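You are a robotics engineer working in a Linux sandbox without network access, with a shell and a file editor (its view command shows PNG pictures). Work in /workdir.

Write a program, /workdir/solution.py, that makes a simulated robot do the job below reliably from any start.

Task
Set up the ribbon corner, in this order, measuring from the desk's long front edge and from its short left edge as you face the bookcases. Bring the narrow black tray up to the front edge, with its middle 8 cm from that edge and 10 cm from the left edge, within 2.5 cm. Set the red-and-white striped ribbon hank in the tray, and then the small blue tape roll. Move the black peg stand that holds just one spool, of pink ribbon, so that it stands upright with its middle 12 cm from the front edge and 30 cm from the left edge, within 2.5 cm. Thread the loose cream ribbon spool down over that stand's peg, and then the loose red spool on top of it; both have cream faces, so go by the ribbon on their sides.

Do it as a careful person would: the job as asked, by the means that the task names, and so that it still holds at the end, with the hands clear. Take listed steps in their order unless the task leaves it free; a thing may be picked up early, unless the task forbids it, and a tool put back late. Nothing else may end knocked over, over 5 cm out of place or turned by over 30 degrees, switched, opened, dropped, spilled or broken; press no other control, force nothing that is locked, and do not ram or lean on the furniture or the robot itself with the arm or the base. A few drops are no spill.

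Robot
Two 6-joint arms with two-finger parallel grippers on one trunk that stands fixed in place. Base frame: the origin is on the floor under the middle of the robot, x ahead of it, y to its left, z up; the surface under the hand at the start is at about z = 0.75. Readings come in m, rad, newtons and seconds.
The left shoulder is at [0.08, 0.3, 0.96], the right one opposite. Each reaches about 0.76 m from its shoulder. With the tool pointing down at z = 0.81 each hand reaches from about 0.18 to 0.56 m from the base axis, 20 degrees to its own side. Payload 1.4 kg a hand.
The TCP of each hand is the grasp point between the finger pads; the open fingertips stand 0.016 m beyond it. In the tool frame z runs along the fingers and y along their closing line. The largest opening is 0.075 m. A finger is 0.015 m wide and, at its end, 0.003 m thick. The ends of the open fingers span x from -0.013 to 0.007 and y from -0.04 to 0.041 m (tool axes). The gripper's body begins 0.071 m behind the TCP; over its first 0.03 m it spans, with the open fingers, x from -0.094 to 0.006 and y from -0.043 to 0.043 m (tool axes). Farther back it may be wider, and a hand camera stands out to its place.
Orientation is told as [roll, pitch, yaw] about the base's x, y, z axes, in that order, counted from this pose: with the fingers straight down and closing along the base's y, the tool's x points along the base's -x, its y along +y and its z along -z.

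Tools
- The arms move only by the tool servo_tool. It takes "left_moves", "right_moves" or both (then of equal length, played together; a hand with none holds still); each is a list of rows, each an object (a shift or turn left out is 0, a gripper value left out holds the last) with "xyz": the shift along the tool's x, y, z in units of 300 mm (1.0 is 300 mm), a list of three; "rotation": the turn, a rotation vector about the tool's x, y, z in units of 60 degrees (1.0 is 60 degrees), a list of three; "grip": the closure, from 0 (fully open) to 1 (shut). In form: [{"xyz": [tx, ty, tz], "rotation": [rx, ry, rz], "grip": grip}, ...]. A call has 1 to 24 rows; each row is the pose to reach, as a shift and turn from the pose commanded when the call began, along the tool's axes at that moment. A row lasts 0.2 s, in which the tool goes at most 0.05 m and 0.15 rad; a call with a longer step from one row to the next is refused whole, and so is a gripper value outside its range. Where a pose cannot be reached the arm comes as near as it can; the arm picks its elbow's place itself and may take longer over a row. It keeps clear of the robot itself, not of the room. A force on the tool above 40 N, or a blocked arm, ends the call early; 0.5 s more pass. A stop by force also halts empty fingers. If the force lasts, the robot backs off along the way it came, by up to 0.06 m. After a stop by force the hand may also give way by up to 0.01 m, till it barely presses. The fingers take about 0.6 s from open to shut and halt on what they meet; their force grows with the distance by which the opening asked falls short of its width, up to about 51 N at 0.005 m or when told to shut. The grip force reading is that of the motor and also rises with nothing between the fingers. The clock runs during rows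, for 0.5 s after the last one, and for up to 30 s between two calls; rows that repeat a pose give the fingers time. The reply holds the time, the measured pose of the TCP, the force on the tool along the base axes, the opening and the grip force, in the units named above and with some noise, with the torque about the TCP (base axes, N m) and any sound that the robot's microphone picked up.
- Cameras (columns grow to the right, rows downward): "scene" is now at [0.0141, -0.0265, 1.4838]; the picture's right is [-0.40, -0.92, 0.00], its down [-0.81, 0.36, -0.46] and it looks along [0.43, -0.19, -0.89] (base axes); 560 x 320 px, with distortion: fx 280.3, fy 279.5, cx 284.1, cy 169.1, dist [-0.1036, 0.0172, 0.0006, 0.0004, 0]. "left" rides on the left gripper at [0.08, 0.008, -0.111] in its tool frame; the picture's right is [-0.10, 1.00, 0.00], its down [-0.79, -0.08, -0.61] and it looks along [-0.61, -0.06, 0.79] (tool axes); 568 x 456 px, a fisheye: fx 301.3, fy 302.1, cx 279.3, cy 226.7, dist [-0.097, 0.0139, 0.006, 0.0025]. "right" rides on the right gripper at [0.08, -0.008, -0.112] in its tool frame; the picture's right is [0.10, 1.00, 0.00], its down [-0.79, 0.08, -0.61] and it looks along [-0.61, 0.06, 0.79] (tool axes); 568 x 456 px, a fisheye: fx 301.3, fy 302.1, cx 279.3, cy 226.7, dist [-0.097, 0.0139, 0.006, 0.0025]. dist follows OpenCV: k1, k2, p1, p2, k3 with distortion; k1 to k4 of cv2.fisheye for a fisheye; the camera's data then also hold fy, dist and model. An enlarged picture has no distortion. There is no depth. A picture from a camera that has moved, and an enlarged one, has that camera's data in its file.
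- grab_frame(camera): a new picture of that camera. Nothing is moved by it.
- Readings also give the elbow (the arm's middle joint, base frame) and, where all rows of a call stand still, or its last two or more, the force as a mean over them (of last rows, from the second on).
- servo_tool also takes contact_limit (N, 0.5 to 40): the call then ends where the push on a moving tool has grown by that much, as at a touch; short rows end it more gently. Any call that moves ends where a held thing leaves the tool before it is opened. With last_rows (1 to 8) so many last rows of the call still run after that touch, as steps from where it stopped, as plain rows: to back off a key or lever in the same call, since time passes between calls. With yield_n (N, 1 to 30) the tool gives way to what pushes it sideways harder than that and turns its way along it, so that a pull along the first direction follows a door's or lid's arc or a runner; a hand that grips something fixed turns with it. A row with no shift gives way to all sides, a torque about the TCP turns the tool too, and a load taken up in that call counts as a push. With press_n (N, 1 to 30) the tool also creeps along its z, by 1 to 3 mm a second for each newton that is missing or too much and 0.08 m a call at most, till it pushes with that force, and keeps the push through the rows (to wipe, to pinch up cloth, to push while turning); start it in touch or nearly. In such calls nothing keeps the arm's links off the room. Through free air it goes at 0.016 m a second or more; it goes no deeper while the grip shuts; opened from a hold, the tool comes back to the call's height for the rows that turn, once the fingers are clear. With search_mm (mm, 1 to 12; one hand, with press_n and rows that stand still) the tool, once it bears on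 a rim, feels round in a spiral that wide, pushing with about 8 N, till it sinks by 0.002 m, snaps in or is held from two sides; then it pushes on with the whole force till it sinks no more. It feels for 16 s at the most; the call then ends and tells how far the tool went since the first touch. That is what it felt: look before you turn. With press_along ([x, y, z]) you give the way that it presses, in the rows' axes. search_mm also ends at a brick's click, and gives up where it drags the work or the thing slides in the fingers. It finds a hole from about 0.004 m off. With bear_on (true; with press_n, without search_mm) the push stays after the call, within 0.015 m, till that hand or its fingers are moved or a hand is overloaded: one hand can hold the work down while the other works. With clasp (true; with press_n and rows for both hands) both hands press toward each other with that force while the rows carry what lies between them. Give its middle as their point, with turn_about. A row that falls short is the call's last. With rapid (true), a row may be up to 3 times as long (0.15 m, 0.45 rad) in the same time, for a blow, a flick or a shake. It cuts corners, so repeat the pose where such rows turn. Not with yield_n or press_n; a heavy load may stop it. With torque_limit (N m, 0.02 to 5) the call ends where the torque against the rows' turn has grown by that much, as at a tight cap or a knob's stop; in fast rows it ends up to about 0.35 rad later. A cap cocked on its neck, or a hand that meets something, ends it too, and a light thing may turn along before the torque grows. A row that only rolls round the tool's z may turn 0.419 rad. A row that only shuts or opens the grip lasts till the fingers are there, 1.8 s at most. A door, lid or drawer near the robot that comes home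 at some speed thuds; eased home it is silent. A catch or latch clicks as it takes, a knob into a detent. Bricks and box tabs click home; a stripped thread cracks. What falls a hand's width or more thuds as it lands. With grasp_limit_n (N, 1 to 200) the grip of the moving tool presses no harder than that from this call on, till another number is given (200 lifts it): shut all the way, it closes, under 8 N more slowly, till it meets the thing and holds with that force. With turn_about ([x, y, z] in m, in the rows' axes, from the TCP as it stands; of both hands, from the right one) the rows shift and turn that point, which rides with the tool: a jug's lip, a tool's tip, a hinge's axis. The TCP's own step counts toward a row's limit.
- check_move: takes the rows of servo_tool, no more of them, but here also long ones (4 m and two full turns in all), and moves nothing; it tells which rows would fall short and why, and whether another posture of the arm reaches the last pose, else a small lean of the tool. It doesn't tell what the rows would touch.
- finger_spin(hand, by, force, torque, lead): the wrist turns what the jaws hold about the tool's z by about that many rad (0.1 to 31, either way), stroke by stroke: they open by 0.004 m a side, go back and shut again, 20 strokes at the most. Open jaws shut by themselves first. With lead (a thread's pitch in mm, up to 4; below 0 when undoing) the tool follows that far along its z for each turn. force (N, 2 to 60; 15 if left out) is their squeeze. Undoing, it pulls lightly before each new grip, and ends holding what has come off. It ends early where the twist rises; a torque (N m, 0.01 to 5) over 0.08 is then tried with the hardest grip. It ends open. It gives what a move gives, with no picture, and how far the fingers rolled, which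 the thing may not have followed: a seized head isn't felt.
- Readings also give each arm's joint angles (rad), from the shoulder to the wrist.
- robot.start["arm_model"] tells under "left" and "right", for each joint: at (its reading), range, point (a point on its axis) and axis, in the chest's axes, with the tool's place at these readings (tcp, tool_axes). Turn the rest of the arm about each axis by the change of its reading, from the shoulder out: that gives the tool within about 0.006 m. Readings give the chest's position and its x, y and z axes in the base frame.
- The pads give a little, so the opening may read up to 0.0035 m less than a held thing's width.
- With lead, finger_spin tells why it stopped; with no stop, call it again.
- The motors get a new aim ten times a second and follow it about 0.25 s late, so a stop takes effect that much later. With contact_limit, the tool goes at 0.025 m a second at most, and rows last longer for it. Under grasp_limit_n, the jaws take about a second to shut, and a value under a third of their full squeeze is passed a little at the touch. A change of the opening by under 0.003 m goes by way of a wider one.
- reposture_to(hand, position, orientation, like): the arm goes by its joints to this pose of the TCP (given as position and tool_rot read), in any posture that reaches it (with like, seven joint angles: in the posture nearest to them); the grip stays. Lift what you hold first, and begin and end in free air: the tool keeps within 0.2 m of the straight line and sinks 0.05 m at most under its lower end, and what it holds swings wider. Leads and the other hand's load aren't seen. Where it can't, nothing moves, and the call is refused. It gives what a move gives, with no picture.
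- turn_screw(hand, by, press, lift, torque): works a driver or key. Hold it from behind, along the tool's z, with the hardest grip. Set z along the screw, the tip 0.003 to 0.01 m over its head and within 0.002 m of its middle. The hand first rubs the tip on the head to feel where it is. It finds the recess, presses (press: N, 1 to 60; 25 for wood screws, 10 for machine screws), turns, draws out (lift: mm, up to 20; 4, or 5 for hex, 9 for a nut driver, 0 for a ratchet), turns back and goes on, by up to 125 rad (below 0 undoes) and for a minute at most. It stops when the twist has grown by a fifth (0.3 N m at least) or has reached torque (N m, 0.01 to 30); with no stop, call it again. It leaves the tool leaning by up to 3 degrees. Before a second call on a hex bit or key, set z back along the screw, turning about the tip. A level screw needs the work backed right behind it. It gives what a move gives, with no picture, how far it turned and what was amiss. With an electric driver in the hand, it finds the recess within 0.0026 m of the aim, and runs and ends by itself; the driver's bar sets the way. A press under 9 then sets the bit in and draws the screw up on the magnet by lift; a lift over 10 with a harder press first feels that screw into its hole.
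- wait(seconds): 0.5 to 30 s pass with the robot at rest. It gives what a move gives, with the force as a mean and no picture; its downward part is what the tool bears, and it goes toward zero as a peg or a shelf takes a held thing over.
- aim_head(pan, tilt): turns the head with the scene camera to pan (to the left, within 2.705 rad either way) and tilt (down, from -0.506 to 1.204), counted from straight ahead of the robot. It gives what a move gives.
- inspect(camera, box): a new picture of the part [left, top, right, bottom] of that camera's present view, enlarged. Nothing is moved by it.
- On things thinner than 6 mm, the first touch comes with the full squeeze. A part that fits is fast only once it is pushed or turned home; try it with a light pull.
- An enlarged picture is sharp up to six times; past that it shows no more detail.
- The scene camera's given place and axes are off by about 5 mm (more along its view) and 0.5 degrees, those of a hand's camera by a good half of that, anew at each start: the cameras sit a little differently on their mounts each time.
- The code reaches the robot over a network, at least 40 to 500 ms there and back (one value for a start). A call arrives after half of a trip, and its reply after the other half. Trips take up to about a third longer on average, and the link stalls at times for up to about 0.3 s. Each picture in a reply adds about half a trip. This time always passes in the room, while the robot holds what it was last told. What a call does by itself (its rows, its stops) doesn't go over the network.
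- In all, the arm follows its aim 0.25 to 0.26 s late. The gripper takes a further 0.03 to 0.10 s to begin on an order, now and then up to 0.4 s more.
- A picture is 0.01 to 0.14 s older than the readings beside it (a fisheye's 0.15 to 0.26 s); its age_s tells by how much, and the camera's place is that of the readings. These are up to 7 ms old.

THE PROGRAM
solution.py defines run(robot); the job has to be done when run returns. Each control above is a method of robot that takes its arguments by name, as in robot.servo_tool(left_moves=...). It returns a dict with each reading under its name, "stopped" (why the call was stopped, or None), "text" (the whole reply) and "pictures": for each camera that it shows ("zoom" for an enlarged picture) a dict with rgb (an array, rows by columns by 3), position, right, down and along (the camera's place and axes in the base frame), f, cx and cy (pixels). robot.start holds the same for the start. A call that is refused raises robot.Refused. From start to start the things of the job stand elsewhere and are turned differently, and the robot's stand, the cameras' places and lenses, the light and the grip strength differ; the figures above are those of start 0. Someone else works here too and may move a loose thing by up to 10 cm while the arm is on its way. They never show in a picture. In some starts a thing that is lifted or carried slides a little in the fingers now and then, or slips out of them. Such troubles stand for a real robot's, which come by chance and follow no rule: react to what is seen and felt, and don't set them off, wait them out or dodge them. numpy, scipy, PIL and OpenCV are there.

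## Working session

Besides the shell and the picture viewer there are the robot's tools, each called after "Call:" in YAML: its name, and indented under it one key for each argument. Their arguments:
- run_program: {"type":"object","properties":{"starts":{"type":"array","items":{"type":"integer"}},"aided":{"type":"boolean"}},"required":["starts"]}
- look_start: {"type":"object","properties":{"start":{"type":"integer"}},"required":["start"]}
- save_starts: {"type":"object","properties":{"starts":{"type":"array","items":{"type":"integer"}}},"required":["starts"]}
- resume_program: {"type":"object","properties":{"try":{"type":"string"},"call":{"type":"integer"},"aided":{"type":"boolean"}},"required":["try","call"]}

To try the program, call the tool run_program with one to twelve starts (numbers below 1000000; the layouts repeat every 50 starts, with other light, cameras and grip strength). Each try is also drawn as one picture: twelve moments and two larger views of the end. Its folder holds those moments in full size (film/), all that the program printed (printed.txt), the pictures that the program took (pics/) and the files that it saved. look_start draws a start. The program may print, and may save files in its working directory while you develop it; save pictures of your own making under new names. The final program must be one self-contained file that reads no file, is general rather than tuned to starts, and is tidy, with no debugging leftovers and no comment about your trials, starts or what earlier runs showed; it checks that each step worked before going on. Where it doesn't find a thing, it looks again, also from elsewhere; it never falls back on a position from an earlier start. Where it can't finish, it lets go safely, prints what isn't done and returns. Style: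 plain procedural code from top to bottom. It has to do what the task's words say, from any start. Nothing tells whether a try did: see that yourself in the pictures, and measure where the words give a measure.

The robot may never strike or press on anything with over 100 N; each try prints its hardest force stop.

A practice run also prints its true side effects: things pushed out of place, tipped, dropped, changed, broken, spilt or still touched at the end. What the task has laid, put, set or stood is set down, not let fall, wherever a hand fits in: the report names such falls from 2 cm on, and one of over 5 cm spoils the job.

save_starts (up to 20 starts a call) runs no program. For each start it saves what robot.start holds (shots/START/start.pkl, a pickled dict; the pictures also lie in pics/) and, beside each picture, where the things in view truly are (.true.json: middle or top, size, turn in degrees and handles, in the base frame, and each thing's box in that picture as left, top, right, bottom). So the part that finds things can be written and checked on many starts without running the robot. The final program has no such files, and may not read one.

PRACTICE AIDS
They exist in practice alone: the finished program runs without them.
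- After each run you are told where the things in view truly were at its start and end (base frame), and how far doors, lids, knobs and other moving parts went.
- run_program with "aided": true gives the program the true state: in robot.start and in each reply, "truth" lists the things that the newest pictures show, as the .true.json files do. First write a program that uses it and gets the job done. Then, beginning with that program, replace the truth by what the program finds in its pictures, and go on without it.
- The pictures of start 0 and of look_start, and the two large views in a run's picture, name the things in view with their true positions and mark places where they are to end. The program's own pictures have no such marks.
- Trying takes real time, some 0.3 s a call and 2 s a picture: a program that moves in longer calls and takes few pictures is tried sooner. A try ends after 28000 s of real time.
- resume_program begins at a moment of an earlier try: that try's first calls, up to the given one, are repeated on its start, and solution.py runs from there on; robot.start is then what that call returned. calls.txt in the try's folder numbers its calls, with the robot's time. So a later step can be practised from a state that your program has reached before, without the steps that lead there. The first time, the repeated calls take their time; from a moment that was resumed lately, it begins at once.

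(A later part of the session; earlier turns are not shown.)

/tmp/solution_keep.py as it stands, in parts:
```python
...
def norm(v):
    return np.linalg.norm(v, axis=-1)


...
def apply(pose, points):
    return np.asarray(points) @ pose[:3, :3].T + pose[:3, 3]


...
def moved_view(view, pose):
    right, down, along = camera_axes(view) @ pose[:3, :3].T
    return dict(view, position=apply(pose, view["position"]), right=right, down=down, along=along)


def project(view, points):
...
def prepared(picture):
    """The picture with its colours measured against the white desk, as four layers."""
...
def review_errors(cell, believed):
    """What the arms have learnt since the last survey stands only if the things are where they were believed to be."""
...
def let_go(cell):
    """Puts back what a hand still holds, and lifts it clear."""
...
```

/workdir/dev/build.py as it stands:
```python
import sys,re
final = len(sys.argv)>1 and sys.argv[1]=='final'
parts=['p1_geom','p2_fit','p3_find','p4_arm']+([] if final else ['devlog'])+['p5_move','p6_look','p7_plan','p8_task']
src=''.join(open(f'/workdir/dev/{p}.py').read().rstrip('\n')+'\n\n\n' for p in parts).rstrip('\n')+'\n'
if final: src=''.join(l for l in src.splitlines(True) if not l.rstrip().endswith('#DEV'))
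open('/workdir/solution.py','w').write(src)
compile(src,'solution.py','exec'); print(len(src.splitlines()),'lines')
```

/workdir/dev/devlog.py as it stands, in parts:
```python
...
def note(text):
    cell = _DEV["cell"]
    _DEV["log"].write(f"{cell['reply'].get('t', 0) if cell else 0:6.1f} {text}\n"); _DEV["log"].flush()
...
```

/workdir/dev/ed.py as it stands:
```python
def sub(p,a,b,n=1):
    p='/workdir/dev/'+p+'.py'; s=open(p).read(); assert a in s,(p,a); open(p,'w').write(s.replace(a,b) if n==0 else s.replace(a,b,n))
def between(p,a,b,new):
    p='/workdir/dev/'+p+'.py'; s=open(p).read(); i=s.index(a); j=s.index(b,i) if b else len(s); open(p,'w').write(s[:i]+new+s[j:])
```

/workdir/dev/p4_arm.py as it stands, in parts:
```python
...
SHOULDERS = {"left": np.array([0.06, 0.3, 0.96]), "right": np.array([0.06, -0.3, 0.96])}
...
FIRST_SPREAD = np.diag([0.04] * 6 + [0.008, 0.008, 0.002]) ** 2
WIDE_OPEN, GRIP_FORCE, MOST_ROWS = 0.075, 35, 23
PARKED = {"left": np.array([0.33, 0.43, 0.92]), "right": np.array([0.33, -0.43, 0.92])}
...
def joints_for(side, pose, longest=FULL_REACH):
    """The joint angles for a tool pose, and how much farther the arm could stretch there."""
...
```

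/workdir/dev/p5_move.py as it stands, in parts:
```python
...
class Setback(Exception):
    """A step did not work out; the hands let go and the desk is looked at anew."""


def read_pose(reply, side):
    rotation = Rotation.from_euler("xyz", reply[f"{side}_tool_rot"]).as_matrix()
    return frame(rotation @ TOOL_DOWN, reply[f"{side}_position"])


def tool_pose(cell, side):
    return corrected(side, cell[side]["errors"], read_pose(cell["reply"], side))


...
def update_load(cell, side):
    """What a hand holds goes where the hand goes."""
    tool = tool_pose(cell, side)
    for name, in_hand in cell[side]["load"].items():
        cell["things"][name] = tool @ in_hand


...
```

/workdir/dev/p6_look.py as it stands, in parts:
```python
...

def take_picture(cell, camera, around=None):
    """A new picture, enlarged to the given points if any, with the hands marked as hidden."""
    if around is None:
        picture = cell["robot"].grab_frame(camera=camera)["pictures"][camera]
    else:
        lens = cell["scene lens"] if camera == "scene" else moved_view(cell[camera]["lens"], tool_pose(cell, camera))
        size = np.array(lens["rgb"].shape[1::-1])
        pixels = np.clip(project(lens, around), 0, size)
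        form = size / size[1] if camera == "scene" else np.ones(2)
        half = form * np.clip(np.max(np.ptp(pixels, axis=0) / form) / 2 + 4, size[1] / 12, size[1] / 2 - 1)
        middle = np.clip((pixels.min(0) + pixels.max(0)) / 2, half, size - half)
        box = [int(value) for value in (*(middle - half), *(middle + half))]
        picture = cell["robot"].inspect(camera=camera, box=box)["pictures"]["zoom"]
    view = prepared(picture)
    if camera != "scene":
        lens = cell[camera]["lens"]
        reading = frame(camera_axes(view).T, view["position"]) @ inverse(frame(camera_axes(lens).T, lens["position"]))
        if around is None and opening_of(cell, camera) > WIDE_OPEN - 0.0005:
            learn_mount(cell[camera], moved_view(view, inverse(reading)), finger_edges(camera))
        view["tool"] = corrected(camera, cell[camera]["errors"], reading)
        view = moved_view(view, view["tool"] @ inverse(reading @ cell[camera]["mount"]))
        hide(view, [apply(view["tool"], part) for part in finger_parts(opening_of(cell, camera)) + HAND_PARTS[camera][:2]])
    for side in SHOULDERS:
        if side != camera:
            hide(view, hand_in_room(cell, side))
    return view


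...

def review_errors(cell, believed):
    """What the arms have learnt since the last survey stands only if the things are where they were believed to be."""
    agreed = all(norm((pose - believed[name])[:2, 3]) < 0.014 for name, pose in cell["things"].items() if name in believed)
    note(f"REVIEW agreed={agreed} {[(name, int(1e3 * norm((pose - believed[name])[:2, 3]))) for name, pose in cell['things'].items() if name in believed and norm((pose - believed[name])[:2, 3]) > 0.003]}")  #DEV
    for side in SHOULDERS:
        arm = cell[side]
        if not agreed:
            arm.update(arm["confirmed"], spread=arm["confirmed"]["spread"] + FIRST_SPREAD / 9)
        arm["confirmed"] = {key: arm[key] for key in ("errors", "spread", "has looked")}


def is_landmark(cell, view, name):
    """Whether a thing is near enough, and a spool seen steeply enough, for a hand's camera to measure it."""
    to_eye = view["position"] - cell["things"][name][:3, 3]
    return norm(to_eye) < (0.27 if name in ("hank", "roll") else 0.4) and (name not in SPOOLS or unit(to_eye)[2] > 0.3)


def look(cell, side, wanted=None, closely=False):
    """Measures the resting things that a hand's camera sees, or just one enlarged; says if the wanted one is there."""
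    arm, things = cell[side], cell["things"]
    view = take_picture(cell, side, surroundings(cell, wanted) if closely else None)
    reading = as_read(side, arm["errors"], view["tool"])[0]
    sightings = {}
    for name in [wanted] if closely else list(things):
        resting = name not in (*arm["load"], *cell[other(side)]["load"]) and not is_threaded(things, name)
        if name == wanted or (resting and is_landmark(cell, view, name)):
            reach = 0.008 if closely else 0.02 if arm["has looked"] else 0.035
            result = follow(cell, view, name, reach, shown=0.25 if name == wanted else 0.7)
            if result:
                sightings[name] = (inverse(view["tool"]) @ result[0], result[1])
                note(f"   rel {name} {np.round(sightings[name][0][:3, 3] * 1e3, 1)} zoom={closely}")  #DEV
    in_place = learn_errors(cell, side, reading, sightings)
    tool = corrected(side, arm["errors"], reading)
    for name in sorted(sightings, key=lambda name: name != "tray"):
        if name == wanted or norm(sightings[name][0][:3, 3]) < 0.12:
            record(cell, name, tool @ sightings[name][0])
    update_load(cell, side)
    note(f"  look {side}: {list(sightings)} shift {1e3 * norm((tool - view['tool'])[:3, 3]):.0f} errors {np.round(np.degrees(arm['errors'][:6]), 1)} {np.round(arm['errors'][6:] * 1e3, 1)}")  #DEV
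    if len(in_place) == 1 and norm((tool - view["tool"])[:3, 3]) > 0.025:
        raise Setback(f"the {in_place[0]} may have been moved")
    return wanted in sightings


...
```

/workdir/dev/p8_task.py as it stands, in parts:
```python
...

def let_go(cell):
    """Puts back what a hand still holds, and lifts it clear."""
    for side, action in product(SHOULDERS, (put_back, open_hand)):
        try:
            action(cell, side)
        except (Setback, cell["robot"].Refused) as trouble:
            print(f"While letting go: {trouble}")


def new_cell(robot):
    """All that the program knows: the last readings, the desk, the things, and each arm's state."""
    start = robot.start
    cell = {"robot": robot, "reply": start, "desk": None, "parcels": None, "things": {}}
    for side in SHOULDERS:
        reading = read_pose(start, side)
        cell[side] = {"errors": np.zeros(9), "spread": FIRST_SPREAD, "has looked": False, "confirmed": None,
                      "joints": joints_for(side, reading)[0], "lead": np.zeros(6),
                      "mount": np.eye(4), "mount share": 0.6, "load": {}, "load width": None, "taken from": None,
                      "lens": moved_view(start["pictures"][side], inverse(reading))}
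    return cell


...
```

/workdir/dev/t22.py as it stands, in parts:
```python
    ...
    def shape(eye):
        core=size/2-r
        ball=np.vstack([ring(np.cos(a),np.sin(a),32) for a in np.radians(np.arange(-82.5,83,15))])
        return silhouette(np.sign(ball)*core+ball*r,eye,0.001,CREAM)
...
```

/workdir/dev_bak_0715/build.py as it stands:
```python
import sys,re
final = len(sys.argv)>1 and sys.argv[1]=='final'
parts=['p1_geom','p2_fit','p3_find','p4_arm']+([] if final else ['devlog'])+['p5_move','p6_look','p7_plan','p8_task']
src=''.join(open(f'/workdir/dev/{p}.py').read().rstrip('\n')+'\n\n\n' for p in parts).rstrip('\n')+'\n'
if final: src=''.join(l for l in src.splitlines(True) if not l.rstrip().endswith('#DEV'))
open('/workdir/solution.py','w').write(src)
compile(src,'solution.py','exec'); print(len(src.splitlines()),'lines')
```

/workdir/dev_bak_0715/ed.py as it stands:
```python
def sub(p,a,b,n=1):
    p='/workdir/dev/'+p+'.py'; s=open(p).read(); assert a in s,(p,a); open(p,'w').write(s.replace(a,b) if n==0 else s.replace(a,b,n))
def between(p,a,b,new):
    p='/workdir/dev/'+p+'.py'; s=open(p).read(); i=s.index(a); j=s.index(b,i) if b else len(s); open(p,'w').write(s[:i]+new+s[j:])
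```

```bash
cd /workdir; python3 - <<'E'
exec(open('dev/ed.py').read())
sub('p5_move','''    """A step did not work out; the hands let go and the desk is looked at anew."""
''','''    """A step did not work out; the hands let go and the desk is looked at anew."""


class Doubt(Setback):
    """A hand's camera disagrees with the last survey; a new survey tells which is right."""
''')
between('p6_look','def take_picture(','    view = prepared(picture)','''def box_around(cell, camera, points):
    """The part of a camera's view that shows these points."""
    lens = cell["scene lens"] if camera == "scene" else moved_view(cell[camera]["lens"], tool_pose(cell, camera))
    size = np.array(lens["rgb"].shape[1::-1])
    pixels = np.clip(project(lens, points), 0, size)
    form = size / size[1] if camera == "scene" else np.ones(2)
    half = form * np.clip(np.max(np.ptp(pixels, axis=0) / form) / 2 + 4, size[1] / 12, size[1] / 2 - 1)
    middle = np.clip((pixels.min(0) + pixels.max(0)) / 2, half, size - half)
    return [int(value) for value in (*(middle - half), *(middle + half))]


def steady_picture(cell, camera, around):
    """A picture as it comes; it is taken again if the hand that bears the camera has not yet come to rest."""
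    robot = cell["robot"]
    for _ in range(3):
        if around is None:
            picture = robot.grab_frame(camera=camera)["pictures"][camera]
        else:
            picture = robot.inspect(camera=camera, box=box_around(cell, camera, around))["pictures"]["zoom"]
        if camera == "scene":
            break
        crept = norm(picture["position"] - apply(read_pose(cell["reply"], camera), cell[camera]["lens"]["position"]))
        if crept > 0.0007: note(f"   CREPT {camera} {crept * 1e3:.1f} elbow {np.degrees(joints_for(camera, read_pose(cell['reply'], camera))[0][2]):.0f}")  #DEV
        if crept < 0.0015:
            break
        cell["reply"] = robot.wait(seconds=1.5)
        update_load(cell, camera)
    return picture


def take_picture(cell, camera, around=None):
    """A new picture, enlarged to the given points if any, with the hands marked as hidden."""
''')
sub('p6_look','    view = prepared(picture)','    view = prepared(steady_picture(cell, camera, around))')
between('p6_look','def review_errors(','def is_landmark','''def review_errors(cell, believed):
    """What the arms have learnt since the last survey stands only if the things are where they were believed to be.

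    If they are, and a step went wrong all the same, the arms learn afresh.
    """
    agreed = all(norm((pose - believed[name])[:2, 3]) < 0.014 for name, pose in cell["things"].items() if name in believed)
    note(f"REVIEW agreed={agreed} went wrong={cell['went wrong']} {[(name, int(1e3 * norm((pose - believed[name])[:2, 3]))) for name, pose in cell['things'].items() if name in believed and norm((pose - believed[name])[:2, 3]) > 0.003]}")  #DEV
    for side in SHOULDERS:
        arm = cell[side]
        if not agreed:
            arm.update(arm["confirmed"], spread=arm["confirmed"]["spread"] + FIRST_SPREAD / 9)
        elif cell["went wrong"]:
            arm.update(UNTAUGHT)
        arm["confirmed"] = {key: arm[key] for key in UNTAUGHT}
    cell["went wrong"] = False


''')
sub('p6_look','raise Setback(f"the {in_place[0]} may have been moved")','raise Doubt(f"the {in_place[0]} may have been moved")')
sub('p4_arm','WIDE_OPEN, GRIP_FORCE','UNTAUGHT = {"errors": np.zeros(9), "spread": FIRST_SPREAD, "has looked": False}\nWIDE_OPEN, GRIP_FORCE')
sub('p8_task','''"parcels": None, "things": {}}''','''"parcels": None, "things": {}, "went wrong": False}''')
sub('p8_task','''        cell[side] = {"errors": np.zeros(9), "spread": FIRST_SPREAD, "has looked": False, "confirmed": None,
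                      "joints": joints_for(side, reading)[0], "lead": np.zeros(6),''','''        cell[side] = {**UNTAUGHT, "confirmed": UNTAUGHT, "joints": joints_for(side, reading)[0], "lead": np.zeros(6),''')
sub('p8_task','''            let_go(cell)
    print''','''            cell["went wrong"] = not isinstance(trouble, Doubt)
            let_go(cell)
    print''')
E
python3 dev/build.py; cat dev/lg.sh; cat dev/devlog.py
```

```text
1767 lines
#!/bin/bash
# usage: lg.sh run [level]
f=/workdir/runs/$1/dev_log.txt
case ${2:-1} in
0) grep "STEP\|SETB\|REVIEW\|plan \|desk raw" $f;;
1) grep -v "tilt \[.*rows\|  = \|rel \|look left\|look right\|mount\|snap\|lower \|settle \| left: on\| scene: on\| right: on\|travel" $f;;
2) grep -v "tilt \[.*rows\|  = \|rel \|look left\|look right\|mount\|snap" $f;;
3) cat $f;;
esac
import time as _time
_DEV = {"log": open("dev_log.txt", "w"), "n": 0, "cell": None, "t0": _time.time()}
np.set_printoptions(precision=4, suppress=True, linewidth=200)
def note(text):
    cell = _DEV["cell"]
    _DEV["log"].write(f"{cell['reply'].get('t', 0) if cell else 0:6.1f} {text}\n"); _DEV["log"].flush()
def note_things(cell):
    for name, pose in cell["things"].items():
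        note(f"  = {name} {np.round(pose[:3, 3], 4)} yaw {np.degrees(yaw_of(pose)):.1f} rel {np.round(apply(inverse(cell['desk']), pose[:3, 3])[:2], 4)}")
def snap(view, kind, pose, text, shape=None):
    key = id(view["rgb"])
    if _DEV.get("key") != key:
        _DEV["n"] += 1; _DEV["key"] = key; _DEV["keep"] = view["rgb"]; _DEV["line"] = 0
        _DEV["im"] = view["rgb"][..., ::-1].copy()
        cv2.putText(_DEV["im"], f"{_DEV['n']} t={_DEV['cell']['reply'].get('t', 0):.0f}", (3, _DEV["im"].shape[0] - 5), 0, 0.5, (0, 255, 255), 1)
    if _DEV.get("dump", False) and "tool" in view and "dist" not in view:
        import pickle
        pickle.dump(({k: v for k, v in view.items() if k not in ("layers", "light")}, kind, pose, dict(_DEV["cell"]["things"])), open(f"view_{_DEV['n']:03d}.pkl", "wb"))
    im = _DEV["im"]
    for u in edges_in_view(view, shape or shapes_of(kind, pose[:3, 3], _DEV["cell"]["things"])[0], pose)[1][::2]:
        cv2.circle(im, tuple(int(a) for a in np.round(u * 16)), 12, (0, 255, 0), -1, cv2.LINE_AA, 4)
    _DEV["line"] += 1
    cv2.putText(im, text, (3, 14 * _DEV["line"]), 0, 0.45, (0, 0, 0), 3); cv2.putText(im, text, (3, 14 * _DEV["line"]), 0, 0.45, (0, 255, 255), 1)
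    cv2.imwrite(f"snap_{_DEV['n']:03d}.jpg", im)
    note(f"    snap {_DEV['n']} {text}")
```

Call:
run_program:
  starts: [14,15,16,17,18,19]

```text
start 14: the program ran to its end; ended at 385 s after 351 calls; force stops 0; side effects: none; picture: runs/034_start14/film.png
truly, at the start (base frame, m): ribbon tray middle [0.568, 0.056, 0.758], turned 0.0 degrees; white packing desk middle [0.805, -0.9, 0.375], turned -90.0 degrees; striped ribbon hank middle [0.621, 0.212, 0.757], turned 122.0 degrees; ribbon tray top [0.568, 0.056, 0.754], turned 0.0 degrees; washi tape roll middle [0.437, -0.023, 0.758], turned -103.0 degrees; tall ribbon stand middle [0.571, -0.078, 0.82], turned -171.0 degrees; ribbon spool middle [0.532, -0.213, 0.762], turned 126.0 degrees; ribbon spool middle [0.425, -0.183, 0.762], turned -111.0 degrees; sheet of tissue paper middle [0.455, -0.39, 0.75], its own corners [[0.355, -0.265, 0.75], [0.355, -0.515, 0.75], [0.555, -0.515, 0.75], [0.555, -0.265, 0.75]], 100% lying open; ribbon spool middle [0.571, -0.078, 0.77], turned -171.0 degrees; flat yellow parcel middle [0.753, -0.428, 0.757], turned -32.0 degrees; flat pink parcel middle [0.758, -0.434, 0.764], turned -31.0 degrees; bubble wrap sheet middle [0.749, -0.445, 0.752], turned -90.0 degrees; small filled mailer middle [0.798, -0.427, 0.833], turned -90.0 degrees
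truly, at the end (base frame, m): ribbon tray middle [0.407, 0.147, 0.758], turned 0.0 degrees; white packing desk middle [0.805, -0.9, 0.375], turned -90.0 degrees; striped ribbon hank middle [0.409, 0.147, 0.761], turned 0.0 degrees; ribbon tray top [0.407, 0.147, 0.754], turned 0.0 degrees; washi tape roll middle [0.407, 0.191, 0.762], turned -103.0 degrees; tall ribbon stand middle [0.447, -0.053, 0.82], turned -171.0 degrees; ribbon spool middle [0.446, -0.054, 0.793], turned 142.0 degrees; ribbon spool middle [0.447, -0.053, 0.816], turned -111.0 degrees; sheet of tissue paper middle [0.455, -0.39, 0.75], its own corners [[0.355, -0.265, 0.75], [0.355, -0.515, 0.75], [0.555, -0.515, 0.75], [0.555, -0.265, 0.75]], 100% lying open; ribbon spool middle [0.447, -0.053, 0.77], turned -170.0 degrees; order card middle [0.63, -0.715, 0.75], turned -90.0 degrees; flat yellow parcel middle [0.753, -0.428, 0.757], turned -32.0 degrees
The ribbon corner is set up.

start 15: the program ran to its end; ended at 437 s after 371 calls; force stops 0; side effects: none; picture: runs/034_start15/film.png
truly, at the start (base frame, m): ribbon tray middle [0.678, 0.144, 0.758], turned 0.0 degrees; white packing desk middle [0.755, -0.9, 0.375], turned -90.0 degrees; striped ribbon hank middle [0.536, 0.229, 0.757], turned -129.0 degrees; ribbon tray top [0.678, 0.144, 0.754], turned 0.0 degrees; washi tape roll middle [0.444, 0.021, 0.758], turned -151.0 degrees; tall ribbon stand middle [0.536, -0.055, 0.82], turned -120.0 degrees; ribbon spool middle [0.515, -0.165, 0.762], turned -161.0 degrees; ribbon spool middle [0.341, -0.148, 0.762], turned 82.0 degrees; sheet of tissue paper middle [0.405, -0.39, 0.75], its own corners [[0.305, -0.265, 0.75], [0.305, -0.515, 0.75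], [0.505, -0.515, 0.75], [0.505, -0.265, 0.75]], 100% lying open; ribbon spool middle [0.536, -0.055, 0.77], turned -120.0 degrees; flat yellow parcel middle [0.703, -0.428, 0.757], turned -32.0 degrees; flat pink parcel middle [0.708, -0.434, 0.764], turned -31.0 degrees; bubble wrap sheet middle [0.699, -0.445, 0.752], turned -90.0 degrees; small filled mailer middle [0.748, -0.427, 0.833], turned -90.0 degrees; crumpled filled mailer middle [0.826, -0.238, 0.85], turned -90.0 degrees
truly, at the end (base frame, m): ribbon tray middle [0.353, 0.151, 0.758], turned -2.0 degrees; white packing desk middle [0.755, -0.9, 0.375], turned -90.0 degrees; striped ribbon hank middle [0.354, 0.153, 0.761], turned 177.0 degrees; ribbon tray top [0.353, 0.151, 0.754], turned -2.0 degrees; washi tape roll middle [0.351, 0.106, 0.762], turned -154.0 degrees; tall ribbon stand middle [0.398, -0.049, 0.82], turned -120.0 degrees; ribbon spool middle [0.398, -0.049, 0.793], turned -132.0 degrees; ribbon spool middle [0.397, -0.05, 0.816], turned 82.0 degrees; sheet of tissue paper middle [0.405, -0.39, 0.75], its own corners [[0.305, -0.265, 0.75], [0.305, -0.515, 0.75], [0.505, -0.515, 0.75], [0.505, -0.265, 0.75]], 100% lying open; flat yellow parcel middle [0.703, -0.428, 0.757], turned -32.0 degrees; flat pink parcel middle [0.708, -0.434, 0.764], turned -31.0 degrees; order card middle [0.58, -0.715, 0.75], turned -90.0 degrees; bubble wrap sheet middle [0.699, -0.445, 0.752], turned -90.0 degrees; ribbon spool middle [0.398, -0.049, 0.77], turned -120.0 degrees; small filled mailer middle [0.748, -0.427, 0.833], turned -90.0 degrees
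Trying again: the cream spool has been moved
The ribbon corner is set up.

start 16: the program ran to its end; ended at 418 s after 364 calls; force stops 0; side effects: none; picture: runs/034_start16/film.png
truly, at the start (base frame, m): ribbon tray middle [0.562, 0.053, 0.758], turned 0.0 degrees; white packing desk middle [0.705, -0.9, 0.375], turned -90.0 degrees; striped ribbon hank middle [0.429, 0.195, 0.757], turned -174.0 degrees; ribbon tray top [0.562, 0.053, 0.754], turned 0.0 degrees; washi tape roll middle [0.42, 0.109, 0.758], turned -27.0 degrees; tall ribbon stand middle [0.529, -0.078, 0.82], turned 100.0 degrees; ribbon spool middle [0.475, -0.196, 0.762], turned 169.0 degrees; ribbon spool middle [0.335, -0.169, 0.762], turned -92.0 degrees; sheet of tissue paper middle [0.355, -0.39, 0.75], its own corners [[0.255, -0.265, 0.75], [0.255, -0.515, 0.75], [0.455, -0.515, 0.75], [0.455, -0.265, 0.75]], 100% lying open; ribbon spool middle [0.529, -0.078, 0.77], turned 100.0 degrees; flat yellow parcel middle [0.653, -0.428, 0.757], turned -32.0 degrees; flat pink parcel middle [0.658, -0.434, 0.764], turned -31.0 degrees; bubble wrap sheet middle [0.649, -0.445, 0.752], turned -90.0 degrees; small filled mailer middle [0.698, -0.427, 0.833], turned -90.0 degrees; crumpled filled mailer middle [0.776, -0.238, 0.85], turned -90.0 degrees
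truly, at the end (base frame, m): ribbon tray middle [0.314, 0.142, 0.758], turned 0.0 degrees; white packing desk middle [0.705, -0.9, 0.375], turned -90.0 degrees; striped ribbon hank middle [0.315, 0.142, 0.761], turned -179.0 degrees; ribbon tray top [0.314, 0.142, 0.754], turned 0.0 degrees; washi tape roll middle [0.314, 0.099, 0.762], turned -26.0 degrees; tall ribbon stand middle [0.349, -0.054, 0.82], turned 101.0 degrees; ribbon spool middle [0.35, -0.054, 0.793], turned 170.0 degrees; ribbon spool middle [0.35, -0.054, 0.816], turned -92.0 degrees; sheet of tissue paper middle [0.355, -0.39, 0.75], its own corners [[0.255, -0.265, 0.75], [0.255, -0.515, 0.75], [0.455, -0.515, 0.75], [0.455, -0.265, 0.75]], 100% lying open; flat yellow parcel middle [0.653, -0.428, 0.757], turned -32.0 degrees; flat pink parcel middle [0.658, -0.434, 0.764], turned -31.0 degrees; bubble wrap sheet middle [0.649, -0.445, 0.752], turned -90.0 degrees; small filled mailer middle [0.698, -0.427, 0.833], turned -90.0 degrees; order card middle [0.53, -0.715, 0.75], turned -90.0 degrees; ribbon spool middle [0.35, -0.054, 0.77], turned 101.0 degrees
The ribbon corner is set up.

start 17: the program ran to its end; ended at 442 s after 366 calls; force stops 0; side effects: none; picture: runs/034_start17/film.png
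truly, at the start (base frame, m): ribbon tray middle [0.602, 0.123, 0.758], turned 0.0 degrees; white packing desk middle [0.805, -0.95, 0.375], turned -90.0 degrees; striped ribbon hank middle [0.532, 0.127, 0.757], turned -172.0 degrees; ribbon tray top [0.602, 0.123, 0.754], turned 0.0 degrees; washi tape roll middle [0.53, 0.051, 0.758], turned -162.0 degrees; tall ribbon stand middle [0.555, -0.13, 0.82], turned 13.0 degrees; ribbon spool middle [0.526, -0.239, 0.762], turned 59.0 degrees; ribbon spool middle [0.406, -0.237, 0.762], turned -10.0 degrees; sheet of tissue paper middle [0.455, -0.44, 0.75], its own corners [[0.355, -0.315, 0.75], [0.355, -0.565, 0.75], [0.555, -0.565, 0.75], [0.555, -0.315, 0.75]], 100% lying open; ribbon spool middle [0.555, -0.13, 0.77], turned 13.0 degrees; flat yellow parcel middle [0.753, -0.478, 0.757], turned -32.0 degrees; flat pink parcel middle [0.758, -0.484, 0.764], turned -31.0 degrees; bubble wrap sheet middle [0.749, -0.495, 0.752], turned -90.0 degrees; small filled mailer middle [0.798, -0.477, 0.833], turned -90.0 degrees
truly, at the end (base frame, m): ribbon tray middle [0.414, 0.1, 0.758], turned -1.0 degrees; white packing desk middle [0.805, -0.95, 0.375], turned -90.0 degrees; striped ribbon hank middle [0.413, 0.1, 0.761], turned 179.0 degrees; ribbon tray top [0.414, 0.1, 0.754], turned -1.0 degrees; washi tape roll middle [0.414, 0.054, 0.762], turned -150.0 degrees; tall ribbon stand middle [0.444, -0.101, 0.82], turned 11.0 degrees; ribbon spool middle [0.443, -0.101, 0.793], turned 56.0 degrees; ribbon spool middle [0.444, -0.101, 0.816], turned -18.0 degrees; sheet of tissue paper middle [0.455, -0.44, 0.75], its own corners [[0.355, -0.315, 0.75], [0.355, -0.565, 0.75], [0.555, -0.565, 0.75], [0.555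, -0.315, 0.75]], 100% lying open; ribbon spool middle [0.444, -0.101, 0.77], turned 11.0 degrees
Trying again: the cream spool is not where it was
Trying again: the right hand was stopped: stopped in row 9 (right hand): the held thing left the tool; the commanded pose is now the measured one
The ribbon corner is set up.

start 18: the program ran to its end; ended at 420 s after 325 calls; force stops 0; side effects: none; picture: runs/034_start18/film.png
truly, at the start (base frame, m): ribbon tray middle [0.589, 0.157, 0.758], turned 0.0 degrees; white packing desk middle [0.755, -0.9, 0.375], turned -90.0 degrees; striped ribbon hank middle [0.485, 0.199, 0.757], turned -32.0 degrees; ribbon tray top [0.589, 0.157, 0.754], turned 0.0 degrees; washi tape roll middle [0.503, 0.027, 0.758], turned -133.0 degrees; tall ribbon stand middle [0.515, -0.06, 0.82], turned -45.0 degrees; ribbon spool middle [0.499, -0.18, 0.762], turned 83.0 degrees; ribbon spool middle [0.381, -0.152, 0.762], turned -175.0 degrees; sheet of tissue paper middle [0.405, -0.39, 0.75], its own corners [[0.305, -0.265, 0.75], [0.305, -0.515, 0.75], [0.505, -0.515, 0.75], [0.505, -0.265, 0.75]], 100% lying open; ribbon spool middle [0.515, -0.06, 0.77], turned -45.0 degrees; flat yellow parcel middle [0.703, -0.428, 0.757], turned -32.0 degrees; flat pink parcel middle [0.708, -0.434, 0.764], turned -31.0 degrees; bubble wrap sheet middle [0.699, -0.445, 0.752], turned -90.0 degrees; small filled mailer middle [0.748, -0.427, 0.833], turned -90.0 degrees; crumpled filled mailer middle [0.826, -0.238, 0.85], turned -90.0 degrees
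truly, at the end (base frame, m): ribbon tray middle [0.366, 0.148, 0.758], turned -2.0 degrees; white packing desk middle [0.755, -0.9, 0.375], turned -90.0 degrees; striped ribbon hank middle [0.365, 0.148, 0.761], turned -2.0 degrees; ribbon tray top [0.366, 0.148, 0.754], turned -2.0 degrees; washi tape roll middle [0.368, 0.194, 0.762], turned -135.0 degrees; tall ribbon stand middle [0.398, -0.051, 0.82], turned -45.0 degrees; ribbon spool middle [0.398, -0.05, 0.793], turned 83.0 degrees; ribbon spool middle [0.399, -0.05, 0.816], turned -175.0 degrees; sheet of tissue paper middle [0.405, -0.39, 0.75], its own corners [[0.305, -0.265, 0.75], [0.305, -0.515, 0.75], [0.505, -0.515, 0.75], [0.505, -0.265, 0.75]], 100% lying open; flat yellow parcel middle [0.703, -0.428, 0.757], turned -32.0 degrees; flat pink parcel middle [0.708, -0.434, 0.764], turned -31.0 degrees; bubble wrap sheet middle [0.699, -0.445, 0.752], turned -90.0 degrees; ribbon spool middle [0.398, -0.051, 0.77], turned -45.0 degrees; order card middle [0.58, -0.715, 0.75], turned -90.0 degrees; small filled mailer middle [0.748, -0.427, 0.833], turned -90.0 degrees
The ribbon corner is set up.

start 19: the program ran to its end; ended at 332 s after 289 calls; force stops 0; side effects: none; picture: runs/034_start19/film.png
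truly, at the start (base frame, m): ribbon tray middle [0.393, 0.048, 0.758], turned 0.0 degrees; white packing desk middle [0.705, -0.9, 0.375], turned -90.0 degrees; striped ribbon hank middle [0.43, 0.167, 0.757], turned 14.0 degrees; ribbon tray top [0.393, 0.048, 0.754], turned 0.0 degrees; washi tape roll middle [0.315, 0.01, 0.758], turned -90.0 degrees; tall ribbon stand middle [0.489, -0.03, 0.82], turned 49.0 degrees; ribbon spool middle [0.435, -0.173, 0.762], turned 14.0 degrees; ribbon spool middle [0.315, -0.149, 0.762], turned 180.0 degrees; sheet of tissue paper middle [0.355, -0.39, 0.75], its own corners [[0.255, -0.265, 0.75], [0.255, -0.515, 0.75], [0.455, -0.515, 0.75], [0.455, -0.265, 0.75]], 100% lying open; ribbon spool middle [0.489, -0.03, 0.77], turned 49.0 degrees; flat yellow parcel middle [0.653, -0.428, 0.757], turned -32.0 degrees; flat pink parcel middle [0.658, -0.434, 0.764], turned -31.0 degrees; bubble wrap sheet middle [0.649, -0.445, 0.752], turned -90.0 degrees; small filled mailer middle [0.698, -0.427, 0.833], turned -90.0 degrees; crumpled filled mailer middle [0.776, -0.238, 0.85], turned -90.0 degrees
truly, at the end (base frame, m): ribbon tray middle [0.304, 0.148, 0.758], turned 0.0 degrees; white packing desk middle [0.705, -0.9, 0.375], turned -90.0 degrees; striped ribbon hank middle [0.304, 0.149, 0.761], turned 0.0 degrees; ribbon tray top [0.304, 0.148, 0.754], turned 0.0 degrees; washi tape roll middle [0.304, 0.102, 0.762], turned -90.0 degrees; tall ribbon stand middle [0.346, -0.05, 0.82], turned 50.0 degrees; ribbon spool middle [0.345, -0.05, 0.793], turned 15.0 degrees; ribbon spool middle [0.346, -0.049, 0.816], turned -180.0 degrees; sheet of tissue paper middle [0.355, -0.39, 0.75], its own corners [[0.255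, -0.265, 0.75], [0.255, -0.515, 0.75], [0.455, -0.515, 0.75], [0.455, -0.265, 0.75]], 100% lying open; flat yellow parcel middle [0.653, -0.428, 0.757], turned -32.0 degrees; flat pink parcel middle [0.658, -0.434, 0.764], turned -31.0 degrees; bubble wrap sheet middle [0.649, -0.445, 0.752], turned -90.0 degrees; small filled mailer middle [0.698, -0.427, 0.833], turned -90.0 degrees; order card middle [0.53, -0.715, 0.75], turned -90.0 degrees; ribbon spool middle [0.346, -0.05, 0.77], turned 50.0 degrees
The ribbon corner is set up.
```

```bash
cd /workdir; cp solution.py /tmp/solution_keep.py; for s in 14 15 16 17 18 19; do echo "== $s"; grep "CREPT\|SETB\|agreed=False\|wrong=True" runs/034_start$s/dev_log.txt; done
```

```text
== 14
  16.2    CREPT left 0.8 elbow 42
  18.2    CREPT left 0.8 elbow 50
  38.6    CREPT left 0.7 elbow 112
  56.8    CREPT left 0.8 elbow 44
  82.4    CREPT left 0.7 elbow 45
 103.0    CREPT left 0.7 elbow 40
 162.7    CREPT left 0.7 elbow 70
 178.2    CREPT left 0.7 elbow 96
 226.6    CREPT right 0.8 elbow 90
 250.2    CREPT right 1.2 elbow 49
 251.6    CREPT right 1.2 elbow 50
 254.5    CREPT right 1.3 elbow 51
 262.5    CREPT right 1.0 elbow 52
 265.6    CREPT right 1.4 elbow 51
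 270.5    CREPT left 0.7 elbow 79
 272.0    CREPT left 0.7 elbow 79
 317.0    CREPT right 1.1 elbow 89
 318.4    CREPT right 1.4 elbow 91
 320.5    CREPT right 0.9 elbow 91
 328.6    CREPT right 1.1 elbow 92
 331.4    CREPT right 1.0 elbow 92
 342.7    CREPT left 0.7 elbow 57
 345.2    CREPT left 0.8 elbow 57
 350.5    CREPT left 0.8 elbow 57
 352.0    CREPT left 0.8 elbow 57
 358.1    CREPT left 0.7 elbow 57
== 15
  16.1    CREPT left 1.2 elbow 23
  19.8    CREPT left 0.7 elbow 31
  40.2    CREPT left 1.0 elbow 30
 115.7    CREPT right 1.7 elbow 43
 118.0    CREPT right 1.5 elbow 43
 120.2    CREPT right 1.4 elbow 43
 122.3    CREPT right 2.1 elbow 61
 124.5    CREPT right 1.8 elbow 61
 126.8    CREPT right 1.8 elbow 61
 130.3    CREPT right 1.8 elbow 61
 132.6    CREPT right 1.8 elbow 61
 134.8    CREPT right 1.5 elbow 61
 142.6    CREPT right 1.5 elbow 62
 144.8    CREPT right 1.6 elbow 62
 147.1    CREPT right 1.7 elbow 62
 155.5    CREPT right 1.8 elbow 63
 157.8    CREPT right 1.8 elbow 63
 160.0    CREPT right 1.5 elbow 63
 165.3    CREPT right 1.8 elbow 62
 167.6    CREPT right 2.0 elbow 62
 169.9    CREPT right 1.9 elbow 62
 176.4    CREPT right 1.6 elbow 67
 178.7    CREPT right 1.5 elbow 67
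 178.7    CREPT right 1.5 elbow 67
 181.1    CREPT right 1.7 elbow 68
 183.4    CREPT right 1.6 elbow 68
 185.6    CREPT right 1.6 elbow 68
 193.0    CREPT right 1.7 elbow 69
 195.3    CREPT right 1.7 elbow 69
 197.5    CREPT right 1.7 elbow 69
 203.8    CREPT right 1.9 elbow 67
 206.1    CREPT right 1.9 elbow 67
 208.3    CREPT right 1.9 elbow 67
 210.6    CREPT right 2.0 elbow 67
 213.0    CREPT right 1.5 elbow 67
 215.2    CREPT right 1.6 elbow 67
 231.0    CREPT right 1.6 elbow 33
 233.3    CREPT right 1.5 elbow 33
 234.7    CREPT right 1.2 elbow 40
 240.0    CREPT right 0.8 elbow 43
 251.3    CREPT right 1.0 elbow 51
 254.9    CREPT right 1.1 elbow 48
 257.4    CREPT right 1.1 elbow 87
 257.4    CREPT right 1.1 elbow 87
 259.2    CREPT right 1.0 elbow 88
 276.5    CREPT left 0.8 elbow 92
 276.5    CREPT left 0.8 elbow 92
 282.7    CREPT right 1.1 elbow 45
 282.7 SETBACK the cream spool has been moved
 294.6 REVIEW agreed=False went wrong=True [('cream spool', 41)]
 308.8    CREPT right 1.5 elbow 40
 311.0    CREPT right 1.5 elbow 40
 312.4    CREPT right 1.4 elbow 43
 314.5    CREPT right 1.4 elbow 43
 324.8    CREPT right 1.2 elbow 45
 327.6    CREPT right 1.3 elbow 43
 334.9    CREPT left 0.8 elbow 92
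 379.4    CREPT right 0.9 elbow 106
 380.8    CREPT right 1.2 elbow 108
 382.9    CREPT right 0.9 elbow 108
 385.1    CREPT right 1.2 elbow 108
 394.5    CREPT right 1.1 elbow 109
 397.3    CREPT right 1.2 elbow 109
 402.0    CREPT left 0.9 elbow 92
 403.4    CREPT left 1.1 elbow 92
 407.9    CREPT left 1.0 elbow 92
 412.4    CREPT left 1.0 elbow 92
== 16
  33.8    CREPT left 0.7 elbow 31
  62.1    CREPT left 0.9 elbow 81
 114.0    CREPT right 1.8 elbow 52
 116.2    CREPT right 2.0 elbow 52
 118.5    CREPT right 1.9 elbow 52
 122.4    CREPT right 2.0 elbow 60
 124.7    CREPT right 2.0 elbow 60
 126.9    CREPT right 2.1 elbow 60
 130.5    CREPT right 1.6 elbow 62
 132.7    CREPT right 1.7 elbow 62
 134.9    CREPT right 1.8 elbow 62
 139.5    CREPT right 2.0 elbow 64
 141.7    CREPT right 2.0 elbow 64
 144.0    CREPT right 1.8 elbow 64
 153.3    CREPT right 1.7 elbow 64
 155.6    CREPT right 1.7 elbow 64
 157.8    CREPT right 1.8 elbow 64
 163.1    CREPT right 1.8 elbow 63
 165.3    CREPT right 1.7 elbow 63
 167.5    CREPT right 1.7 elbow 63
 175.2    CREPT right 1.9 elbow 92
 177.4    CREPT right 2.0 elbow 92
 179.7    CREPT right 2.2 elbow 92
 181.9    CREPT right 2.1 elbow 92
 184.2    CREPT right 2.0 elbow 92
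 186.4    CREPT right 1.9 elbow 92
 191.7    CREPT right 1.5 elbow 92
 193.9    CREPT right 1.5 elbow 92
 196.1    CREPT right 1.4 elbow 92
 201.3    CREPT right 1.8 elbow 92
 203.5    CREPT right 1.7 elbow 92
 205.8    CREPT right 1.7 elbow 92
 211.7    CREPT right 2.0 elbow 91
 213.9    CREPT right 2.0 elbow 91
 216.2    CREPT right 2.0 elbow 91
 218.4    CREPT right 2.1 elbow 91
 220.8    CREPT right 1.6 elbow 90
 223.0    CREPT right 1.6 elbow 91
 238.2    CREPT right 1.0 elbow 40
 244.0    CREPT right 0.9 elbow 52
 258.2    CREPT right 0.8 elbow 59
 264.6    CREPT right 1.4 elbow 95
 268.3    CREPT right 0.8 elbow 96
 287.2    CREPT left 1.3 elbow 103
 287.2    CREPT left 1.4 elbow 103
 293.6    CREPT right 0.7 elbow 66
 306.5    CREPT right 1.0 elbow 70
 309.1    CREPT right 0.8 elbow 70
 314.5    CREPT left 1.2 elbow 103
 315.9    CREPT left 1.3 elbow 103
 321.2    CREPT left 1.2 elbow 103
 324.6    CREPT left 1.3 elbow 103
 354.6    CREPT left 1.3 elbow 103
 354.6    CREPT left 1.4 elbow 103
 360.8    CREPT right 0.9 elbow 111
 367.4    CREPT right 0.7 elbow 113
 378.6    CREPT right 1.0 elbow 114
 383.3    CREPT left 1.1 elbow 103
 384.7    CREPT left 1.1 elbow 103
 389.1    CREPT left 1.0 elbow 103
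 393.5    CREPT left 1.1 elbow 103
== 17
  16.0    CREPT left 0.8 elbow 27
  17.9    CREPT left 0.8 elbow 49
  19.4    CREPT left 0.8 elbow 50
  32.1    CREPT left 0.9 elbow 52
  37.3    CREPT left 0.9 elbow 111
  37.3    CREPT left 0.9 elbow 111
  59.4    CREPT left 0.8 elbow 46
  73.5    CREPT left 0.8 elbow 48
  81.2    CREPT left 0.7 elbow 85
 108.4    CREPT right 0.8 elbow 27
 112.1    CREPT right 1.2 elbow 40
 115.9    CREPT right 1.0 elbow 40
 121.8    CREPT right 0.8 elbow 42
 124.9    CREPT right 0.9 elbow 41
 129.2    CREPT right 0.9 elbow 74
 129.2    CREPT right 0.9 elbow 74
 133.8    CREPT right 1.1 elbow 76
 138.4    CREPT right 1.1 elbow 76
 142.3    CREPT right 1.0 elbow 75
 142.3    CREPT right 1.0 elbow 75
 209.8    CREPT left 1.0 elbow 59
 209.8    CREPT left 1.0 elbow 59
 216.9    CREPT right 1.3 elbow 53
 216.9    CREPT right 1.3 elbow 53
 216.9 SETBACK the cream spool is not where it was
 230.2 REVIEW agreed=False went wrong=True [('cream spool', 65)]
 237.4    CREPT left 0.9 elbow 60
 237.4    CREPT left 0.9 elbow 60
 244.4    CREPT right 1.4 elbow 50
 245.9    CREPT right 1.2 elbow 51
 253.6    CREPT right 1.6 elbow 50
 255.9    CREPT right 1.1 elbow 50
 263.7    CREPT right 1.5 elbow 51
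 267.1    CREPT right 1.3 elbow 51
 272.0    CREPT left 0.8 elbow 60
 273.5    CREPT left 0.8 elbow 60
 278.1    CREPT left 0.8 elbow 60
 281.6    CREPT left 0.9 elbow 60
 314.5    CREPT left 1.2 elbow 61
 314.5    CREPT left 1.2 elbow 61
 321.7    CREPT right 1.3 elbow 96
 323.3    CREPT right 1.3 elbow 97
 325.6    CREPT right 1.4 elbow 98
 333.1    CREPT right 1.4 elbow 98
 336.5    CREPT right 1.1 elbow 98
 339.6 SETBACK the right hand was stopped: stopped in row 9 (right hand): the held thing left the tool; the commanded pose is now the measured one
 357.2 REVIEW agreed=True went wrong=True []
 365.0    CREPT left 1.0 elbow 59
 366.4    CREPT left 1.3 elbow 59
 366.4    CREPT left 1.3 elbow 59
 372.0    CREPT right 1.2 elbow 87
 373.9    CREPT right 1.4 elbow 96
 375.4    CREPT right 1.3 elbow 97
 377.5    CREPT right 1.3 elbow 98
 388.2    CREPT right 1.4 elbow 99
 391.4    CREPT right 0.9 elbow 98
 396.7    CREPT left 0.8 elbow 59
 399.3    CREPT left 0.8 elbow 59
 403.9    CREPT left 0.8 elbow 58
 405.7    CREPT left 0.8 elbow 58
 410.4    CREPT left 0.8 elbow 59
== 18
  44.8    CREPT left 1.1 elbow 62
 102.4    CREPT left 0.7 elbow 97
 185.8    CREPT right 0.9 elbow 31
 249.2    CREPT right 1.0 elbow 56
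 251.1    CREPT right 0.9 elbow 55
 255.0    CREPT right 1.2 elbow 56
 267.2    CREPT right 1.3 elbow 56
 323.7    CREPT left 0.8 elbow 95
 323.7    CREPT left 0.8 elbow 95
 331.1    CREPT right 1.1 elbow 95
 332.9    CREPT right 1.1 elbow 96
 336.7    CREPT right 1.2 elbow 97
 350.1    CREPT right 1.4 elbow 98
 353.6    CREPT right 1.4 elbow 97
== 19
  58.2    CREPT left 1.0 elbow 74
 104.5    CREPT right 0.9 elbow 99
 174.8    CREPT right 0.7 elbow 57
 210.5    CREPT right 1.0 elbow 78
 224.1    CREPT right 0.8 elbow 79
 268.8    CREPT left 1.1 elbow 103
 268.8    CREPT left 1.0 elbow 103
 275.2    CREPT right 0.8 elbow 112
 276.7    CREPT right 0.9 elbow 113
 278.9    CREPT right 1.0 elbow 114
 288.8    CREPT right 0.8 elbow 114
 291.9    CREPT right 0.8 elbow 114
 296.6    CREPT left 0.9 elbow 103
 299.1    CREPT left 0.8 elbow 103
 302.8    CREPT left 0.9 elbow 103
 307.4    CREPT left 0.8 elbow 103
```

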